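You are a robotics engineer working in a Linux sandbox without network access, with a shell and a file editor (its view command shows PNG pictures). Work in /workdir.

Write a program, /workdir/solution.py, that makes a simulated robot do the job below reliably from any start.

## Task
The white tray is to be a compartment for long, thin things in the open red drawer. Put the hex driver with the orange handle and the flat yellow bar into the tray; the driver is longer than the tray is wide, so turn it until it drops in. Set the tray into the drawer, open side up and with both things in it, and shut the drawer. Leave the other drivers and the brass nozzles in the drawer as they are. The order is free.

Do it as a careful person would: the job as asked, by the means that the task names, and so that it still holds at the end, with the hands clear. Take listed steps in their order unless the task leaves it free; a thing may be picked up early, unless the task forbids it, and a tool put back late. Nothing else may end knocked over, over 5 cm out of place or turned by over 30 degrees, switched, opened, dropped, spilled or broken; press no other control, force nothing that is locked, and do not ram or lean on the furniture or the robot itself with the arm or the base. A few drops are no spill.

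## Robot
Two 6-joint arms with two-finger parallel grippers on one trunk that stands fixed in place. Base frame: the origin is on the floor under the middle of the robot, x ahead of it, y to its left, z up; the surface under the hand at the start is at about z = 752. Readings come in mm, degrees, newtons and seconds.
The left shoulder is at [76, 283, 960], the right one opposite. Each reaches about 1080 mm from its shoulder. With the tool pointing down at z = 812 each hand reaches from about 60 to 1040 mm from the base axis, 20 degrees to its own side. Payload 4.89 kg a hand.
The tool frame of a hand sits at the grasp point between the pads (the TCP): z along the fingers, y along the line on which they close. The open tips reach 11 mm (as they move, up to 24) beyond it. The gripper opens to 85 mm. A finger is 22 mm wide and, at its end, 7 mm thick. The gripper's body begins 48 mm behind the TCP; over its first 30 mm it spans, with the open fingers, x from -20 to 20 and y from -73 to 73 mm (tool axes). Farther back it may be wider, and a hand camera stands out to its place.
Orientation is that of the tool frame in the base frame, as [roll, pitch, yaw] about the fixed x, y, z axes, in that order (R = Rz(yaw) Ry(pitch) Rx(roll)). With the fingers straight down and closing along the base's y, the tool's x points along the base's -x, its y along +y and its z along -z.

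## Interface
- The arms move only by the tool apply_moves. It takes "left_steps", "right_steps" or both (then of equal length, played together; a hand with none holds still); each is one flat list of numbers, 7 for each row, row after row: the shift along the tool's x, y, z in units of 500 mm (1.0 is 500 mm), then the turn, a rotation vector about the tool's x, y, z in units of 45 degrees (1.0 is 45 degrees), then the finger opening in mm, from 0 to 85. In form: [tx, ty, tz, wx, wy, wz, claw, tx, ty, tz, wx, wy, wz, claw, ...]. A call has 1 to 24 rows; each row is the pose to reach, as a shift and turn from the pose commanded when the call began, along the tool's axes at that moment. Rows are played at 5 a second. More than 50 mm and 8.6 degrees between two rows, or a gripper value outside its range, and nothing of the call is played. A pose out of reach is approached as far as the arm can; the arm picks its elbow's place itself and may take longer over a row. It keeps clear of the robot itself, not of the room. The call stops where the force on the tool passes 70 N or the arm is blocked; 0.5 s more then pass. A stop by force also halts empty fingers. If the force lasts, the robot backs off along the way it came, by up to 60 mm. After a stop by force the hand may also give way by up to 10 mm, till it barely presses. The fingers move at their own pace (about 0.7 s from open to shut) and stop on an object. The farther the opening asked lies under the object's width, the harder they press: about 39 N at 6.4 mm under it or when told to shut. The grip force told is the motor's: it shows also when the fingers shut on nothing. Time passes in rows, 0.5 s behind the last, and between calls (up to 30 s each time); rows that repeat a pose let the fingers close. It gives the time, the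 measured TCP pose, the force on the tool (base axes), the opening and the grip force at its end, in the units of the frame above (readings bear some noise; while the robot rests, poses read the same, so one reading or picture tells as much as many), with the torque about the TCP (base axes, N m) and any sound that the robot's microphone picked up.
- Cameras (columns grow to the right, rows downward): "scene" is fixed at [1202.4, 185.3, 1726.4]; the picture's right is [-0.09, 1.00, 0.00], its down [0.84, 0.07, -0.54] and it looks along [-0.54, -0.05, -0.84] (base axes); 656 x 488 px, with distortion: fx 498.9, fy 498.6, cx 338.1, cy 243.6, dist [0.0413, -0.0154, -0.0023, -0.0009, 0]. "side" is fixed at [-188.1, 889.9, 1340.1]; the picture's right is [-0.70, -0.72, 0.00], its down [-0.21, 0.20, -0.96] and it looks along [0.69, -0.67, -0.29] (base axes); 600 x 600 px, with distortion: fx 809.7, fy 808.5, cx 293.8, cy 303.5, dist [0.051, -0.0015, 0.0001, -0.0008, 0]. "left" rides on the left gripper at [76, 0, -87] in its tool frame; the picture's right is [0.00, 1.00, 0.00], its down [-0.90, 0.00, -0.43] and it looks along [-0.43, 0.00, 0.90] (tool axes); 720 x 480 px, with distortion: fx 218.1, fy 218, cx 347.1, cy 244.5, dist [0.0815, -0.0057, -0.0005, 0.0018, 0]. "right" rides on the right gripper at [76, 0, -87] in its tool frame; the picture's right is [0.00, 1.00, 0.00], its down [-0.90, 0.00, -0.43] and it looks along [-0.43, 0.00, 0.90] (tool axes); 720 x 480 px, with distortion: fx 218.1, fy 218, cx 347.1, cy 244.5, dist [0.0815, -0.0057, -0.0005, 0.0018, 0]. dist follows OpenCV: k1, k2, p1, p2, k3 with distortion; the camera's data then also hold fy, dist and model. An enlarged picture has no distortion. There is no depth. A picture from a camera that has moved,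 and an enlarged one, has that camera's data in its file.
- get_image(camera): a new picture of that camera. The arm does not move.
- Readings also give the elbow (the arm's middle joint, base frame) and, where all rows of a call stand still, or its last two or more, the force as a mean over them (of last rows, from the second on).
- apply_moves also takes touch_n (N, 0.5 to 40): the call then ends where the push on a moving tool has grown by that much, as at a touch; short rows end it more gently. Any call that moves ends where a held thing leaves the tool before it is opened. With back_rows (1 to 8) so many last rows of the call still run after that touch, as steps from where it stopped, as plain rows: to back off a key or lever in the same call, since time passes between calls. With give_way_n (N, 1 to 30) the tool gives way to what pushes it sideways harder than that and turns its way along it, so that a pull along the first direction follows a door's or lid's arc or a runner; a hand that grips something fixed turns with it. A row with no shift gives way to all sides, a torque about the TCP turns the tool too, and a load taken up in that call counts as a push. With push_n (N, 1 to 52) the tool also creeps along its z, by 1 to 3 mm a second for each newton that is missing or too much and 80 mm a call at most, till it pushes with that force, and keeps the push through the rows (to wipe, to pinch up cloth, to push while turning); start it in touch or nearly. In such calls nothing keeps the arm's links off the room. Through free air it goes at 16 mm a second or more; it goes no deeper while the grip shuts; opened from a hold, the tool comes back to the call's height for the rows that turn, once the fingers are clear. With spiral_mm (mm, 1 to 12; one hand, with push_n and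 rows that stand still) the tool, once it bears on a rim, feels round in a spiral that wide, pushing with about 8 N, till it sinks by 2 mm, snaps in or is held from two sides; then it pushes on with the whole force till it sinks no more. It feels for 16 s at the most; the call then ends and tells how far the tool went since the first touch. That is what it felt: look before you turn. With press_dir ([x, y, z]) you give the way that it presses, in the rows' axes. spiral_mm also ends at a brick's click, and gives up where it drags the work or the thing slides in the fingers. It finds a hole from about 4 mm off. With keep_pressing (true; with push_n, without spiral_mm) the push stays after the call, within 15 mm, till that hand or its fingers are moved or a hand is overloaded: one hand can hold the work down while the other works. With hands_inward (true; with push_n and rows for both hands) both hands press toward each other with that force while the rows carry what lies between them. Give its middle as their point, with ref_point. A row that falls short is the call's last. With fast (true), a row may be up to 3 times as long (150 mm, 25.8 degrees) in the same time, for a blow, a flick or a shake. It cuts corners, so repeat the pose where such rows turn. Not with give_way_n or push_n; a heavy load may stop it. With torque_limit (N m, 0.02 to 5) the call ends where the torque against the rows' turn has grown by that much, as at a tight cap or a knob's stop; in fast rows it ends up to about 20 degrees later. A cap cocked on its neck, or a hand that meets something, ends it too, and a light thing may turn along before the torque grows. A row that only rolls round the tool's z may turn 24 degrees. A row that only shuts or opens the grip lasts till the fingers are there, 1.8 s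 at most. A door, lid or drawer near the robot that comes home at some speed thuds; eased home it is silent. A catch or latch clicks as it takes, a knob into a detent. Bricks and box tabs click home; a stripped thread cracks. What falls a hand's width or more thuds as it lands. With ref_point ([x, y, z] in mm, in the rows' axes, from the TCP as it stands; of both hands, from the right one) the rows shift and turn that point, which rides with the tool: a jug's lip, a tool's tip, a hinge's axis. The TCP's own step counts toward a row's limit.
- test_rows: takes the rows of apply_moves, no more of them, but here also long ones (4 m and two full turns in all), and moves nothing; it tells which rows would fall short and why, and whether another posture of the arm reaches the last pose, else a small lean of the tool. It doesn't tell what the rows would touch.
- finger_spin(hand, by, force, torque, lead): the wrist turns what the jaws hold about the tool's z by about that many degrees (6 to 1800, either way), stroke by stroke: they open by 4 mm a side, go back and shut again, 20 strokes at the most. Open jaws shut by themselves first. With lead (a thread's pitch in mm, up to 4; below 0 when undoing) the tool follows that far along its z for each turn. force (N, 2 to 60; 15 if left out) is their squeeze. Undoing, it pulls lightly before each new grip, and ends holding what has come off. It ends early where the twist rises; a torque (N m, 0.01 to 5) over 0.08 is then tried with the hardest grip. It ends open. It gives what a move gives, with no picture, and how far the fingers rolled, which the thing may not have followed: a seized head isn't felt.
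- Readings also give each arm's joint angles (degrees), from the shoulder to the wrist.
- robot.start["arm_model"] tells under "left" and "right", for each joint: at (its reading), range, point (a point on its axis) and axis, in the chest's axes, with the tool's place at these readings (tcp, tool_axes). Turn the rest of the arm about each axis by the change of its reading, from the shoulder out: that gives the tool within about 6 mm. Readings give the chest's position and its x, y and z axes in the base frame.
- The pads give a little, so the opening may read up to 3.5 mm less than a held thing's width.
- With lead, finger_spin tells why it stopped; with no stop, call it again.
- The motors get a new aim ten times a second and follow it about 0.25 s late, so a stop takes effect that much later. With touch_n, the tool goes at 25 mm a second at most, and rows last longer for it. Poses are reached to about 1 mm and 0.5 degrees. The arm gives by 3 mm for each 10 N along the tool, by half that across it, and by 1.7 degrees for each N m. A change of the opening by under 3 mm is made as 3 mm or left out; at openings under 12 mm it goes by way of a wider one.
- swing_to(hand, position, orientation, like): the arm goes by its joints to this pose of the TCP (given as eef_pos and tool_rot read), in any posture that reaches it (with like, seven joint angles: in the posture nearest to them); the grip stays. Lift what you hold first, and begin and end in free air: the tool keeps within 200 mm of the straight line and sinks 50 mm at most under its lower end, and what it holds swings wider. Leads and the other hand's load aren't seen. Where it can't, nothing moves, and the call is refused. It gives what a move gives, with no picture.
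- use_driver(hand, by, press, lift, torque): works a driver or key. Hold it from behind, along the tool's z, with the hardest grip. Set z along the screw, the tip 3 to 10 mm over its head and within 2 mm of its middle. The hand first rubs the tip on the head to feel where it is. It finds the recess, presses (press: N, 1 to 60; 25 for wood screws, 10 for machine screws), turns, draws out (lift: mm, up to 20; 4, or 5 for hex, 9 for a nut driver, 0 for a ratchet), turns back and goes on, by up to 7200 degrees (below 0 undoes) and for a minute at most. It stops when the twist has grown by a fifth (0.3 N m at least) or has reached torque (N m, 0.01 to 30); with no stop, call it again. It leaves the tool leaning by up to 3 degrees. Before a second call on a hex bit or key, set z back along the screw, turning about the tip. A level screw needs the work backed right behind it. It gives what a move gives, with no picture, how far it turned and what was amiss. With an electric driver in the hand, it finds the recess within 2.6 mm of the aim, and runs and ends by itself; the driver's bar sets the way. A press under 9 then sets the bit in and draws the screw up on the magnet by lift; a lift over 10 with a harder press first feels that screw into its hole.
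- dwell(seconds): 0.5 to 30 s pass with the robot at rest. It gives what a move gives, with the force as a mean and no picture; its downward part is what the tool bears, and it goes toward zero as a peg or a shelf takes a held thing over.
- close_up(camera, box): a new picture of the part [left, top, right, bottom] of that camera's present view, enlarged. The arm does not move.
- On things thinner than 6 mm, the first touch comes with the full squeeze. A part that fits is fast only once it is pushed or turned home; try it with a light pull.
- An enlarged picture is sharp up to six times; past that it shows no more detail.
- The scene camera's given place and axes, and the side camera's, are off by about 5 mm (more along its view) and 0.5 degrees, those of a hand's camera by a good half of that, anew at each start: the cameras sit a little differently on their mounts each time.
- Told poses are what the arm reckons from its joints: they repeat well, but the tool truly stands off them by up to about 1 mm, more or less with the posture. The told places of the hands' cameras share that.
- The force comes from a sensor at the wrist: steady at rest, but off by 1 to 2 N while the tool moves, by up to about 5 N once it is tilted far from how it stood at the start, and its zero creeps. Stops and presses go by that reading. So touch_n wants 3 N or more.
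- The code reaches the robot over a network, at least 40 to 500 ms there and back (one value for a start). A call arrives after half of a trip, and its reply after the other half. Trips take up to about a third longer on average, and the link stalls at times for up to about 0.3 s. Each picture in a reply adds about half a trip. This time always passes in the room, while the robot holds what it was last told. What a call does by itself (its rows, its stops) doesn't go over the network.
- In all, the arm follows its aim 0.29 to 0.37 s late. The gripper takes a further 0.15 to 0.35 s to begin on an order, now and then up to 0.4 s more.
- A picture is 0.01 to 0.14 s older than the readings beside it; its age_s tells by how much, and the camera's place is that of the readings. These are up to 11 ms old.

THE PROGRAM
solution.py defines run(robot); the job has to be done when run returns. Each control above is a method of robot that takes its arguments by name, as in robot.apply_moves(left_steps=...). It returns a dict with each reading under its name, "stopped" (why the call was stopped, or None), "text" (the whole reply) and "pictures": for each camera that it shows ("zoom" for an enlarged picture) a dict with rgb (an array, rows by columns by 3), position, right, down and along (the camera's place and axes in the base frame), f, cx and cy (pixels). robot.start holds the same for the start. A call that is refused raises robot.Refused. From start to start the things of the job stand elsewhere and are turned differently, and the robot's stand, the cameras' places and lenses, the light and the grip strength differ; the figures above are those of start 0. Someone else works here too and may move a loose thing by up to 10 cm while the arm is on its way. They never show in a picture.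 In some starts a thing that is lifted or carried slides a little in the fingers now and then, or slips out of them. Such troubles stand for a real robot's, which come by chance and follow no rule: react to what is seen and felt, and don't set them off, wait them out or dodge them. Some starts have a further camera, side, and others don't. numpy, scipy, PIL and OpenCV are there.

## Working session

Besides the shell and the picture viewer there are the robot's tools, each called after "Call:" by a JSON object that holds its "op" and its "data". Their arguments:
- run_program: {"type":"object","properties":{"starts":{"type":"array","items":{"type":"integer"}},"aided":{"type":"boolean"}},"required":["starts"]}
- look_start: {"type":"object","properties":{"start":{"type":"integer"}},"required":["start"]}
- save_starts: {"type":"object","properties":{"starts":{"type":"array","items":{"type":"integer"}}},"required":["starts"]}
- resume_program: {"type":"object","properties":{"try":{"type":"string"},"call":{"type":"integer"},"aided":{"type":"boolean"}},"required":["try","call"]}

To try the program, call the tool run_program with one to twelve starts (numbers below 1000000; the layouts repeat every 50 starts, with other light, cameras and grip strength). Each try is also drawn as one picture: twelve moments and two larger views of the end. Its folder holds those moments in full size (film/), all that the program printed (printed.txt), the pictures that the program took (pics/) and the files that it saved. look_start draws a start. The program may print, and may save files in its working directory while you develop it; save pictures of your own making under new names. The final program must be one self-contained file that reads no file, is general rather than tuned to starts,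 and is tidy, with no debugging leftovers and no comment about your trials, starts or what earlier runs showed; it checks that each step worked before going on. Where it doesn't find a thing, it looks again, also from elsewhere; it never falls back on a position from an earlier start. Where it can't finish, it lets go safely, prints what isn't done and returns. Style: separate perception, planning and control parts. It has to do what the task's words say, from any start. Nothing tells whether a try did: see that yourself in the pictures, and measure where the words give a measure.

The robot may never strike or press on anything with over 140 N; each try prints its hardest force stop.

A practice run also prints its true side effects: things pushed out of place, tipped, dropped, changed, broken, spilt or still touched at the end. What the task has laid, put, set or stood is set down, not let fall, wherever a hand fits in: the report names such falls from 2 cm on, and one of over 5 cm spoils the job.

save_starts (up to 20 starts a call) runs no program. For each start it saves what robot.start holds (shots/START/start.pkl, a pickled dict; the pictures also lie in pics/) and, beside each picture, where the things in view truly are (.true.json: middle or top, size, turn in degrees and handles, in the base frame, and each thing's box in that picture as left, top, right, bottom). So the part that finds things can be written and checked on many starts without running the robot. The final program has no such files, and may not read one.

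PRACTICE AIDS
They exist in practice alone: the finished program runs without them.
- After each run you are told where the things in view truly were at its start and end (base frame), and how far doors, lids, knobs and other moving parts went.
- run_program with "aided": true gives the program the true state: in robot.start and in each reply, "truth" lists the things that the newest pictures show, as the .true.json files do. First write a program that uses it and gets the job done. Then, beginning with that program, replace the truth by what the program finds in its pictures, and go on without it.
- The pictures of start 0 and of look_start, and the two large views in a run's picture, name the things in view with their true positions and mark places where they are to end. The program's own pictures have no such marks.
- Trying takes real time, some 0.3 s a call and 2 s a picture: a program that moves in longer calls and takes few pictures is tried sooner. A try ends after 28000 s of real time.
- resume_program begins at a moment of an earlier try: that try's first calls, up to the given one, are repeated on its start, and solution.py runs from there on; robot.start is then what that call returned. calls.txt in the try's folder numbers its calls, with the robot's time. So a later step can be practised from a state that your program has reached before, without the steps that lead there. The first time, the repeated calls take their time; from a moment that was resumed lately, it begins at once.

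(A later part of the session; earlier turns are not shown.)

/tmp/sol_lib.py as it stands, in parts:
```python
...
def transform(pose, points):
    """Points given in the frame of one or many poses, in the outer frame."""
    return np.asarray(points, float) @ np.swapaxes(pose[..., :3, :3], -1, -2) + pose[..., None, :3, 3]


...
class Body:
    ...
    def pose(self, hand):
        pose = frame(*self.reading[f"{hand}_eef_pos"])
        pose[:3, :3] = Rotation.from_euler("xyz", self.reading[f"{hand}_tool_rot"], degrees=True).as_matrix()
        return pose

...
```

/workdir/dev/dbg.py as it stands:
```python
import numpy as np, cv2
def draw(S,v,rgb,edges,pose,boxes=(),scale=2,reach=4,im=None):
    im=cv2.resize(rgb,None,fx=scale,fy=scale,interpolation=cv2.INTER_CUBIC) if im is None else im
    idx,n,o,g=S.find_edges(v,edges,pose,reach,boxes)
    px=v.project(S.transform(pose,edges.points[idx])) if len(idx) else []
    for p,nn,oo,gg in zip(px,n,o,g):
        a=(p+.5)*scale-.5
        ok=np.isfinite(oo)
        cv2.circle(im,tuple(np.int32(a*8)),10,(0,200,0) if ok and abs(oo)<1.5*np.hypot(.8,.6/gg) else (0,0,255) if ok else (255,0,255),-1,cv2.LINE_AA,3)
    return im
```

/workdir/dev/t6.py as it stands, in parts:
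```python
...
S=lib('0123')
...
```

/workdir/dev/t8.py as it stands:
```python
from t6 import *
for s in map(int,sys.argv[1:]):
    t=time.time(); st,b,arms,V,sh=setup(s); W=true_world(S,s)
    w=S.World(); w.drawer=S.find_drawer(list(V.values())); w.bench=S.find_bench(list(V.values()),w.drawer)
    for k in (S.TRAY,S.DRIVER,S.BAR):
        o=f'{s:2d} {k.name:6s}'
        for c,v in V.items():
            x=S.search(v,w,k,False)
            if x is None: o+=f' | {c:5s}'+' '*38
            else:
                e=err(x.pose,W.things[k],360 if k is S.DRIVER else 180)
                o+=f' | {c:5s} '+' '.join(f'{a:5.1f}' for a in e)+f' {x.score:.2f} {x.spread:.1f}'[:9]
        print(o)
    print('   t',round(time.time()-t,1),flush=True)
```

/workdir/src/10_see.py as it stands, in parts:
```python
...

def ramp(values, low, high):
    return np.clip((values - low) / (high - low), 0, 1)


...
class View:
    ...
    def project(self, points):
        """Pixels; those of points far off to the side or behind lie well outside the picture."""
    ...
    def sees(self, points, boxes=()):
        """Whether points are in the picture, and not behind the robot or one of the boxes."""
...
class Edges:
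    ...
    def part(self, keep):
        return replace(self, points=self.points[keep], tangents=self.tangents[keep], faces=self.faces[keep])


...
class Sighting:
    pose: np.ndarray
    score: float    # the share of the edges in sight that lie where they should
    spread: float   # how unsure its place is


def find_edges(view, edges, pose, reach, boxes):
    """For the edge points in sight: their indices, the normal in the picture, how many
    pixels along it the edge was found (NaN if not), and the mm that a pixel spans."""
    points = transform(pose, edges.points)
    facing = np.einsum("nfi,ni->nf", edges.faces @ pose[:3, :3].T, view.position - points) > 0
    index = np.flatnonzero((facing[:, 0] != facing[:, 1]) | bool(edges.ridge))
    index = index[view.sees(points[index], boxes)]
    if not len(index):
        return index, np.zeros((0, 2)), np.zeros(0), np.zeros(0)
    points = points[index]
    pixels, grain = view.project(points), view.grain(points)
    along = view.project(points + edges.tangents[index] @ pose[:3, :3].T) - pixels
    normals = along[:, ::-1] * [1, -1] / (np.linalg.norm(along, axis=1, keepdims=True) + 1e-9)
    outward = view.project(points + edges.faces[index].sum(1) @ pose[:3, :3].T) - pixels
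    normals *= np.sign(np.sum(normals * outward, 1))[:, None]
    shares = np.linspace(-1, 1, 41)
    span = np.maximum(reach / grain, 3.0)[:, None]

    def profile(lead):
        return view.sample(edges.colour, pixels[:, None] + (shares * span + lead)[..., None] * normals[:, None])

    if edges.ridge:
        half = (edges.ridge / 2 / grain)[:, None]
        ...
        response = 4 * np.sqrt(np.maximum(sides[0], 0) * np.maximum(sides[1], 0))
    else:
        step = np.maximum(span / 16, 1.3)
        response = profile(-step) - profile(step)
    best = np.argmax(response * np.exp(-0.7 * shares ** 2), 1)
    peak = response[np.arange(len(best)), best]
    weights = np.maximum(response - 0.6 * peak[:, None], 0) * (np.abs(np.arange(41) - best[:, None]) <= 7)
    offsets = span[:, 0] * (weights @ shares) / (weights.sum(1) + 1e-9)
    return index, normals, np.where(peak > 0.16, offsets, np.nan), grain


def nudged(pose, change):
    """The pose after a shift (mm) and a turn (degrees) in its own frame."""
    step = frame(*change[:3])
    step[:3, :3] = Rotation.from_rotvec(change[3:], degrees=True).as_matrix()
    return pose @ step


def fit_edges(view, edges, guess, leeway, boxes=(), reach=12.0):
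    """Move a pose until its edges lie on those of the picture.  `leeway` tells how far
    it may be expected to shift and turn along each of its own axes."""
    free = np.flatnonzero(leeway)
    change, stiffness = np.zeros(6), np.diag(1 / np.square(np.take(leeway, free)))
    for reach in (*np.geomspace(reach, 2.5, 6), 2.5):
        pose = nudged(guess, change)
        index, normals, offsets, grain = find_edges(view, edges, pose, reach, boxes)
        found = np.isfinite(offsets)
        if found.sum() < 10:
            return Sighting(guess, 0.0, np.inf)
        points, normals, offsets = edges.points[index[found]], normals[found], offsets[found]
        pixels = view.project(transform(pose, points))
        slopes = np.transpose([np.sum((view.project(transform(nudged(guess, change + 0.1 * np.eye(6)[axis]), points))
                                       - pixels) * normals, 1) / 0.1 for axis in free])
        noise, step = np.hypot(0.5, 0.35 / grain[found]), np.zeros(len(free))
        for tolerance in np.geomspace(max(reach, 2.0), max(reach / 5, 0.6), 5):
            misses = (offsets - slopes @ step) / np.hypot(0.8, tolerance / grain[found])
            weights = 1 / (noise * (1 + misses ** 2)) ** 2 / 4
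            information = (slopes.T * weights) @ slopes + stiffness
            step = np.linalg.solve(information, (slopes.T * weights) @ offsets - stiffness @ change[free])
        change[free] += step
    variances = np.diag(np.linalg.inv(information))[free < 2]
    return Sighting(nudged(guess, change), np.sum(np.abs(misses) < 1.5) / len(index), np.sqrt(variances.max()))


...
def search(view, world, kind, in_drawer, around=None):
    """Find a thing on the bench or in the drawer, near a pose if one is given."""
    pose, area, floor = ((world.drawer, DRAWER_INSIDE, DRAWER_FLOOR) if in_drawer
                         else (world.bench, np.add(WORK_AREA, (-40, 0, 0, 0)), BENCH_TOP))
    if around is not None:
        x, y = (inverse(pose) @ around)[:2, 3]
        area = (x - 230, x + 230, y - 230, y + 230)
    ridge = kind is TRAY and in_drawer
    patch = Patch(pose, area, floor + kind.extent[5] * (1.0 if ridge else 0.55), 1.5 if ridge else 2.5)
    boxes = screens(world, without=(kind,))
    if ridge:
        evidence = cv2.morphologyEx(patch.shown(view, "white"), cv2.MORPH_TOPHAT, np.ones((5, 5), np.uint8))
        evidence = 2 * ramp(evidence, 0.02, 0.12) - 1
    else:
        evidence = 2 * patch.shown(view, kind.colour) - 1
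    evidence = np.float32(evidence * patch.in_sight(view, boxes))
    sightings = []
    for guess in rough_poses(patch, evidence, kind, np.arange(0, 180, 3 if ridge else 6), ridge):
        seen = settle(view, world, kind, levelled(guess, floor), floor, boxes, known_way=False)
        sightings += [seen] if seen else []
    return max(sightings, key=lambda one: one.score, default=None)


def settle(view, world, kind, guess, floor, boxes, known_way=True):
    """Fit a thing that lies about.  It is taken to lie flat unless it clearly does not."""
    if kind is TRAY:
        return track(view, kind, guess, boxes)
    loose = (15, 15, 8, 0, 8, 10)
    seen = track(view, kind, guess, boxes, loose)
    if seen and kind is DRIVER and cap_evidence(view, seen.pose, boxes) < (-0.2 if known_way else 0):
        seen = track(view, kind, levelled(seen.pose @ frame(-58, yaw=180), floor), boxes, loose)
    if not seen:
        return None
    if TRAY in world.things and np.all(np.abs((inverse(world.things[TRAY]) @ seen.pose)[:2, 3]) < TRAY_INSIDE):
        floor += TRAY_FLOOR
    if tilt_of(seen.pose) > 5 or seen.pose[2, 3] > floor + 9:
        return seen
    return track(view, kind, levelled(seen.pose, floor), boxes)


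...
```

```bash
cd /workdir; python3 - <<'E'
p=open('src/10_see.py').read()
p=p.replace('''    score: float    # the share of the edges in sight that lie where they should
    spread: float   # how unsure its place is
''','''    score: float = 0.0       # the share of the edges in sight that lie where they should
    share: float = 0.0       # the share of its outline that is in sight
    spread: float = np.inf   # how unsure its place is
''')
p=p.replace('''def find_edges(view, edges, pose, reach, boxes):
    """For the edge points in sight: their indices, the normal in the picture, how many
    pixels along it the edge was found (NaN if not), and the mm that a pixel spans."""
    points = transform(pose, edges.points)
    facing = np.einsum("nfi,ni->nf", edges.faces @ pose[:3, :3].T, view.position - points) > 0
    index = np.flatnonzero((facing[:, 0] != facing[:, 1]) | bool(edges.ridge))
    index = index[view.sees(points[index], boxes)]
    if not len(index):
        return index, np.zeros((0, 2)), np.zeros(0), np.zeros(0)
    points = points[index]
    pixels, grain = view.project(points), view.grain(points)
    along = view.project(points + edges.tangents[index] @ pose[:3, :3].T) - pixels
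    normals = along[:, ::-1] * [1, -1] / (np.linalg.norm(along, axis=1, keepdims=True) + 1e-9)
    outward = view.project(points + edges.faces[index].sum(1) @ pose[:3, :3].T) - pixels
''','''def outline_in_sight(view, edges, pose, boxes):
    """The edges that bound the thing in this view and are not hidden, and their share."""
    points = transform(pose, edges.points)
    facing = np.einsum("nfi,ni->nf", edges.faces @ pose[:3, :3].T, view.position - points) > 0
    bounding = (facing[:, 0] != facing[:, 1]) | bool(edges.ridge)
    seen = bounding & view.sees(points, boxes)
    return edges.part(seen), seen.sum() / max(bounding.sum(), 1)


def find_edges(view, edges, pose, reach):
    """For each edge point: the normal in the picture, how many pixels along it the edge
    was found (NaN if not), and the mm that a pixel spans there."""
    points = transform(pose, edges.points)
    pixels, grain = view.project(points), view.grain(points)
    along = view.project(points + edges.tangents @ pose[:3, :3].T) - pixels
    normals = along[:, ::-1] * [1, -1] / (np.linalg.norm(along, axis=1, keepdims=True) + 1e-9)
    outward = view.project(points + edges.faces.sum(1) @ pose[:3, :3].T) - pixels
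''').replace("    return index, normals, np.where","    return normals, np.where")
p=p.replace('''        index, normals, offsets, grain = find_edges(view, edges, pose, reach, boxes)
        found = np.isfinite(offsets)
        if found.sum() < 10:
            return Sighting(guess, 0.0, np.inf)
        points, normals, offsets = edges.points[index[found]], normals[found], offsets[found]
''','''        outline, share = outline_in_sight(view, edges, pose, boxes)
        if len(outline.points) < 12:
            return Sighting(guess)
        normals, offsets, grain = find_edges(view, outline, pose, reach)
        found = np.isfinite(offsets)
        if found.sum() < 10:
            return Sighting(guess)
        points, normals, offsets = outline.points[found], normals[found], offsets[found]
''')
p=p.replace('''    variances = np.diag(np.linalg.inv(information))[free < 2]
    return Sighting(nudged(guess, change), np.sum(np.abs(misses) < 1.5) / len(index), np.sqrt(variances.max()))
''','''    spread = np.linalg.eigvalsh(information[np.ix_(free < 2, free < 2)]).min() ** -0.5
    return Sighting(nudged(guess, change), np.sum(np.abs(misses) < 1.5) / len(found), share, spread)
''')
p=p.replace('''        sightings += [seen] if seen else []
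    return max(sightings, key=lambda one: one.score, default=None)
''','''        sightings += [seen] if seen and seen.share > 0.7 and seen.score > 0.7 else []
    return max(sightings, key=lambda one: one.score * one.share, default=None)
''')
p=p.replace('''    loose = (15, 15, 8, 0, 8, 10)
''','''    near = np.linalg.norm(guess[:3, 3] - view.position) < CLOSE_RANGE
    loose = (15, 15, 8 * near, 0, 8 * near, 10)
''').replace('''def ramp(values''','''CLOSE_RANGE = 300.0   # from nearer than this, one picture tells a thing's height and tilt


def ramp(values''')
open('src/10_see.py','w').write(p)
d=open('dev/dbg.py').read()
d=d.replace('''    idx,n,o,g=S.find_edges(v,edges,pose,reach,boxes)
    px=v.project(S.transform(pose,edges.points[idx])) if len(idx) else []
''','''    e,sh=S.outline_in_sight(v,edges,pose,boxes)
    if not len(e.points): return im
    n,o,g=S.find_edges(v,e,pose,reach)
    px=v.project(S.transform(pose,e.points))
''')
open('dev/dbg.py','w').write(d)
E
cd dev; sed -i "s/{x.score:.2f} {x.spread:.1f}'\[:9\]/{x.score:.2f} {x.share:.1f}'[:9]/" t8.py; python3 t8.py $(seq 0 14) > /tmp/a.txt & python3 t8.py $(seq 15 29) > /tmp/b.txt; wait; cat /tmp/a.txt /tmp/b.txt | grep -v '   t ' | sed 's/   0.0 / /g; s/  */ /g'
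```

```text
 0 tray | scene 2.2 -3.7 -0.7 0.98 1.0 | right | left | side 
 0 driver | scene 4.7 -6.4 -0.9 0.96 1.0 | right | left | side -3.3 -41.0 -175.4 0.86 1.0
 0 bar | scene 2.2 -3.8 -0.4 1.00 1.0 | right | left 0.7 4.7 -0.3 0.99 0.7 | side -1.8 12.9 3.0 0.73 1.0
 1 tray | scene 6.2 -2.7 0.4 0.89 1.0 | right 0.3 1.8 0.5 0.96 0.8 | left 1.5 0.9 1.2 0.95 0.8 | side 15.0 -25.7 -0.1 1.00 1.0
 1 driver | scene 7.2 0.4 -0.7 0.83 1.0 | right | left 59.1 -0.7 179.6 0.99 1.0 | side 67.7 -20.4 175.1 0.79 1.0
 1 bar | scene 8.2 -5.6 0.7 0.90 1.0 | right 0.9 0.3 -1.2 1.00 1.0 | left 5.1 -0.3 2.0 0.74 1.0 | side 21.6 -43.7 2.2 0.98 1.0
 2 tray | scene 2.7 -4.2 0.5 1.00 1.0 | right | left 1.3 -2.7 0.2 1.00 0.8 | side 0.3 2.0 -1.3 0.89 1.0
 2 driver | scene -0.1 -3.3 0.5 0.94 1.0 | right | left -4.4 -0.7 -0.5 0.88 1.0 | side 
 2 bar | scene | right | left | side -3.8 7.6 -5.1 0.97 1.0
 3 tray | scene 3.0 -4.7 0.4 1.00 1.0 | right | left | side 2.8 2.4 -0.1 0.93 0.9
 3 driver | scene 3.9 -8.7 0.8 0.94 1.0 | right -7.0 -7.7 1.6 0.83 1.0 | left 0.2 -5.8 -2.2 0.85 1.0 | side 3.6 2.2 -1.8 0.86 1.0
 3 bar | scene | right -1.4 0.8 1.0 0.99 1.0 | left | side -1.7 0.6 -3.0 0.84 1.0
 4 tray | scene | right | left | side -4.1 2.1 0.8 0.82 1.0
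 4 driver | scene | right -3.9 -0.2 3.5 0.85 1.0 | left -1.9 0.1 0.4 0.87 1.0 | side -11.6 -1.0 5.7 0.86 1.0
 4 bar | scene | right 1.8 -1.2 0.2 1.00 1.0 | left | side -4.7 0.9 2.0 0.97 1.0
 5 tray | scene 0.6 -7.7 0.1 1.00 1.0 | right | left | side -3.7 0.4 0.1 0.99 1.0
 5 driver | scene 3.4 -6.5 0.4 0.89 1.0 | right 55.0 5.4 -176.1 0.79 1.0 | left 54.9 8.6 -179.3 1.00 1.0 | side 
 5 bar | scene | right | left -2.0 2.4 3.1 0.83 1.0 | side -1.6 1.3 -0.6 0.99 1.0
 6 tray | scene -2.3 -6.7 0.4 0.99 1.0 | right | left 1.3 -3.9 -0.3 0.98 0.7 | side 5.0 -8.5 0.4 0.96 1.0
 6 driver | scene -5.0 -5.4 -0.3 0.94 1.0 | right -5.6 -0.1 1.9 0.83 1.0 | left -5.9 -0.0 0.5 0.87 1.0 | side 
 6 bar | scene | right 1.1 0.5 0.4 1.00 0.8 | left | side 0.7 0.3 -7.9 0.83 1.0
 7 tray | scene -5.4 -1.3 -0.2 0.93 1.0 | right | left | side 9.9 12.2 0.5 1.00 1.0
 7 driver | scene -6.8 -1.5 -0.2 0.96 1.0 | right 1.7 -5.8 -0.5 0.95 1.0 | left | side 
 7 bar | scene -4.4 -2.8 0.1 1.00 1.0 | right 5.5 -4.5 -0.6 1.00 0.8 | left | side 7.2 7.1 1.1 1.00 1.0
 8 tray | scene -12.8 2.8 0.7 1.00 1.0 | right | left | side 
 8 driver | scene -12.2 3.7 -0.4 1.00 1.0 | right | left 26.9 51.4 179.5 1.00 1.0 | side -12.5 14.2 10.9 0.81 1.0
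 8 bar | scene -12.0 1.1 0.8 1.00 1.0 | right 0.9 -0.9 1.6 0.89 0.8 | left 0.9 -4.1 0.9 1.00 1.0 | side 
 9 tray | scene -0.4 0.9 -0.1 0.98 0.9 | right | left | side 3.6 4.0 -2.4 0.78 1.0
 9 driver | scene -2.3 0.8 -0.6 0.86 1.0 | right | left -3.6 0.2 -0.2 0.88 1.0 | side -1.2 -2.4 15.1 0.77 1.0
 9 bar | scene 0.8 1.4 -0.0 1.00 1.0 | right | left | side 
10 tray | scene 7.1 2.5 -1.1 1.00 1.0 | right | left | side 9.5 9.8 -5.4 0.80 1.0
10 driver | scene 6.6 5.8 -0.3 1.00 1.0 | right -2.2 -5.2 2.9 1.00 0.7 | left -7.2 2.2 2.2 0.88 1.0 | side 
10 bar | scene 11.0 3.1 -2.6 0.89 1.0 | right -3.7 -1.5 -0.5 0.97 1.0 | left | side 6.6 6.6 2.8 0.96 1.0
11 tray | scene | right | left 2.0 -0.4 -0.4 0.93 0.7 | side -14.0 -7.7 0.5 0.71 1.0
11 driver | scene -16.7 11.4 -0.4 0.88 1.0 | right | left | side 
11 bar | scene -19.6 15.7 -4.5 0.82 1.0 | right | left | side -14.5 -2.7 -0.0 0.87 1.0
12 tray | scene -3.3 -3.4 -0.1 1.00 1.0 | right | left | side 
12 driver | scene -3.3 0.6 0.1 0.91 1.0 | right -24.6 43.7 175.9 0.93 0.9 | left 5.7 -0.2 6.1 0.80 1.0 | side -0.9 9.2 7.8 0.84 1.0
12 bar | scene -4.0 -4.5 -3.1 0.77 1.0 | right -0.2 -3.9 -2.3 0.89 1.0 | left | side 
13 tray | scene -8.8 0.8 -0.1 0.82 1.0 | right | left | side -16.9 -14.8 -0.1 0.73 1.0
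13 driver | scene -6.0 -1.3 0.4 0.91 1.0 | right 30.8 36.4 179.6 0.93 1.0 | left | side 
13 bar | scene -7.0 1.7 0.1 1.00 1.0 | right -3.4 0.7 0.2 0.98 1.0 | left | side -10.7 -10.4 -0.9 0.80 1.0
14 tray | scene 10.3 -3.3 -0.1 1.00 1.0 | right | left | side 7.7 -5.3 0.0 1.00 1.0
14 driver | scene 6.0 -4.4 2.5 0.79 1.0 | right -4.3 1.6 3.3 0.70 1.0 | left -2.8 -2.5 1.0 0.87 1.0 | side 0.1 -8.2 5.1 0.88 1.0
14 bar | scene 9.1 -2.0 1.2 0.87 1.0 | right | left | side 
15 tray | scene 0.8 -0.2 -0.0 0.98 1.0 | right | left | side 2.8 6.5 0.3 1.00 1.0
15 driver | scene 3.2 3.3 -0.1 0.84 1.0 | right 56.2 -3.2 -174.1 0.95 0.8 | left 59.8 -3.5 179.7 1.00 1.0 | side 57.1 1.8 -175.9 0.88 1.0
15 bar | scene 0.7 -1.1 -2.9 0.95 0.7 | right 0.4 0.7 0.97 1.0 | left 2.3 -4.4 -3.4 0.84 1.0 | side 1.8 3.2 0.1 0.95 0.9
16 tray | scene -15.9 -0.7 0.1 0.95 1.0 | right 0.1 -4.6 -0.3 0.96 0.9 | left | side 21.2 -26.1 0.6 0.97 0.8
16 driver | scene -20.3 2.4 0.1 0.95 1.0 | right -3.3 -14.1 0.6 0.83 1.0 | left -4.2 -5.0 1.6 0.87 1.0 | side 5.4 -10.4 -2.0 0.75 1.0
16 bar | scene -20.2 -1.5 1.2 0.96 1.0 | right 0.4 -3.4 0.1 0.95 1.0 | left -0.2 -0.6 -2.5 0.78 1.0 | side 11.3 -18.9 -2.6 1.00 1.0
17 tray | scene -3.2 3.0 -0.0 1.00 1.0 | right | left 1.3 -0.8 0.4 0.99 0.8 | side 0.5 4.0 -1.1 0.90 1.0
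17 driver | scene -1.7 6.8 1.4 0.84 1.0 | right | left -2.4 3.3 3.2 0.90 1.0 | side 
17 bar | scene | right 1.3 -0.3 0.0 1.00 1.0 | left | side -6.7 12.0 -2.4 1.00 1.0
18 tray | scene -4.0 0.3 -0.6 1.00 1.0 | right | left | side 7.5 -0.5 -0.2 1.00 1.0
18 driver | scene -4.6 5.4 -1.5 0.79 1.0 | right | left | side -0.1 9.1 4.4 0.85 1.0
18 bar | scene | right | left | side 
19 tray | scene -11.4 6.7 0.1 0.96 1.0 | right | left 1.7 -1.2 0.4 0.99 1.0 | side 
19 driver | scene -13.6 6.5 0.0 0.98 1.0 | right -3.4 -1.3 6.3 0.81 0.9 | left | side -21.6 -20.4 16.1 0.78 1.0
19 bar | scene -11.5 6.9 -0.2 1.00 1.0 | right | left | side 
20 tray | scene -0.8 -5.1 0.7 0.94 1.0 | right | left | side 
20 driver | scene 2.8 -1.9 -0.1 0.88 1.0 | right | left | side 66.4 10.9 -176.9 0.83 1.0
20 bar | scene 2.3 -4.7 2.0 0.88 1.0 | right 2.3 -1.5 -0.9 0.98 1.0 | left | side 6.7 0.8 0.8 0.74 1.0
21 tray | scene 0.9 -0.7 0.7 1.00 1.0 | right | left | side -10.1 -8.5 -0.0 0.71 1.0
21 driver | scene 1.3 2.2 0.1 0.91 1.0 | right -17.7 53.8 175.4 0.92 0.9 | left -5.5 1.5 3.5 0.95 1.0 | side -17.8 -9.2 6.6 0.84 1.0
21 bar | scene 3.8 1.5 -3.2 0.83 1.0 | right | left | side 
22 tray | scene -4.0 -6.1 0.2 0.99 1.0 | right | left | side 1.6 8.9 0.2 0.72 1.0
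22 driver | scene -9.1 -4.0 -0.3 0.94 1.0 | right | left -9.0 -1.0 0.5 0.86 1.0 | side -3.9 8.4 12.6 0.89 1.0
22 bar | scene -6.6 -8.9 0.2 1.00 1.0 | right -0.4 3.1 -0.9 0.98 1.0 | left | side 
23 tray | scene 0.2 -1.1 0.1 1.00 1.0 | right | left | side -6.2 -7.6 0.7 0.93 1.0
23 driver | scene -3.1 -0.1 0.3 0.94 1.0 | right -3.8 0.3 3.1 0.85 1.0 | left | side 
23 bar | scene 0.1 -0.7 1.1 1.00 1.0 | right 0.5 0.0 2.0 0.85 1.0 | left | side 
24 tray | scene 8.3 3.4 1.0 1.00 1.0 | right | left | side 3.2 -4.6 -0.1 1.00 1.0
24 driver | scene 2.4 0.6 0.2 0.77 1.0 | right -3.7 -6.1 0.6 0.80 1.0 | left -5.8 -4.4 0.4 0.86 1.0 | side -1.8 -4.5 -7.9 0.80 1.0
24 bar | scene | right 3.9 -3.9 -2.0 1.00 0.8 | left | side 5.1 -6.0 -1.4 1.00 0.8
25 tray | scene 12.7 -8.7 -2.8 0.82 1.0 | right | left | side 5.1 5.4 -1.6 0.91 1.0
25 driver | scene 5.4 3.9 0.5 0.85 1.0 | right | left | side -0.0 8.1 7.3 0.86 1.0
25 bar | scene | right 0.4 -0.6 0.6 0.98 1.0 | left | side -1.8 1.6 2.1 1.00 1.0
26 tray | scene -17.6 -10.0 0.4 0.95 1.0 | right -1.1 -3.5 0.3 0.88 0.8 | left | side 0.1 9.6 0.2 0.78 1.0
26 driver | scene -14.9 -5.2 -0.6 0.99 1.0 | right -0.8 -17.8 1.0 0.78 0.8 | left | side 
26 bar | scene | right -0.4 -2.2 -0.1 0.97 0.7 | left 2.6 3.4 -0.5 0.90 0.9 | side 2.8 6.4 -1.1 1.00 1.0
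27 tray | scene | right | left | side 4.7 3.9 -0.1 1.00 1.0
27 driver | scene 54.2 10.9 179.6 0.96 1.0 | right 35.8 30.3 179.6 0.95 1.0 | left 4.0 1.7 0.2 0.92 1.0 | side 
27 bar | scene 11.4 -10.9 -0.7 0.90 1.0 | right -1.5 -1.2 -1.1 0.90 1.0 | left | side 
28 tray | scene -8.9 -12.0 -0.1 0.82 1.0 | right | left | side 
28 driver | scene -5.4 -10.1 0.4 0.97 1.0 | right 0.9 -7.4 -3.7 0.89 1.0 | left -0.1 -0.8 -0.6 0.96 1.0 | side -4.7 -15.5 -6.0 0.90 1.0
28 bar | scene -10.7 -14.6 -4.0 0.72 1.0 | right | left 0.8 5.7 0.0 0.97 0.9 | side -3.7 -4.5 -1.2 0.89 1.0
29 tray | scene 1.3 -0.9 0.5 1.00 1.0 | right | left | side 
29 driver | scene 3.5 -1.9 1.2 0.99 1.0 | right | left | side -34.3 -35.5 -170.4 0.91 1.0
29 bar | scene 5.1 3.2 0.2 1.00 1.0 | right -0.6 4.2 0.5 0.99 1.0 | left | side -13.6 17.0 -0.7 0.88 1.0
```

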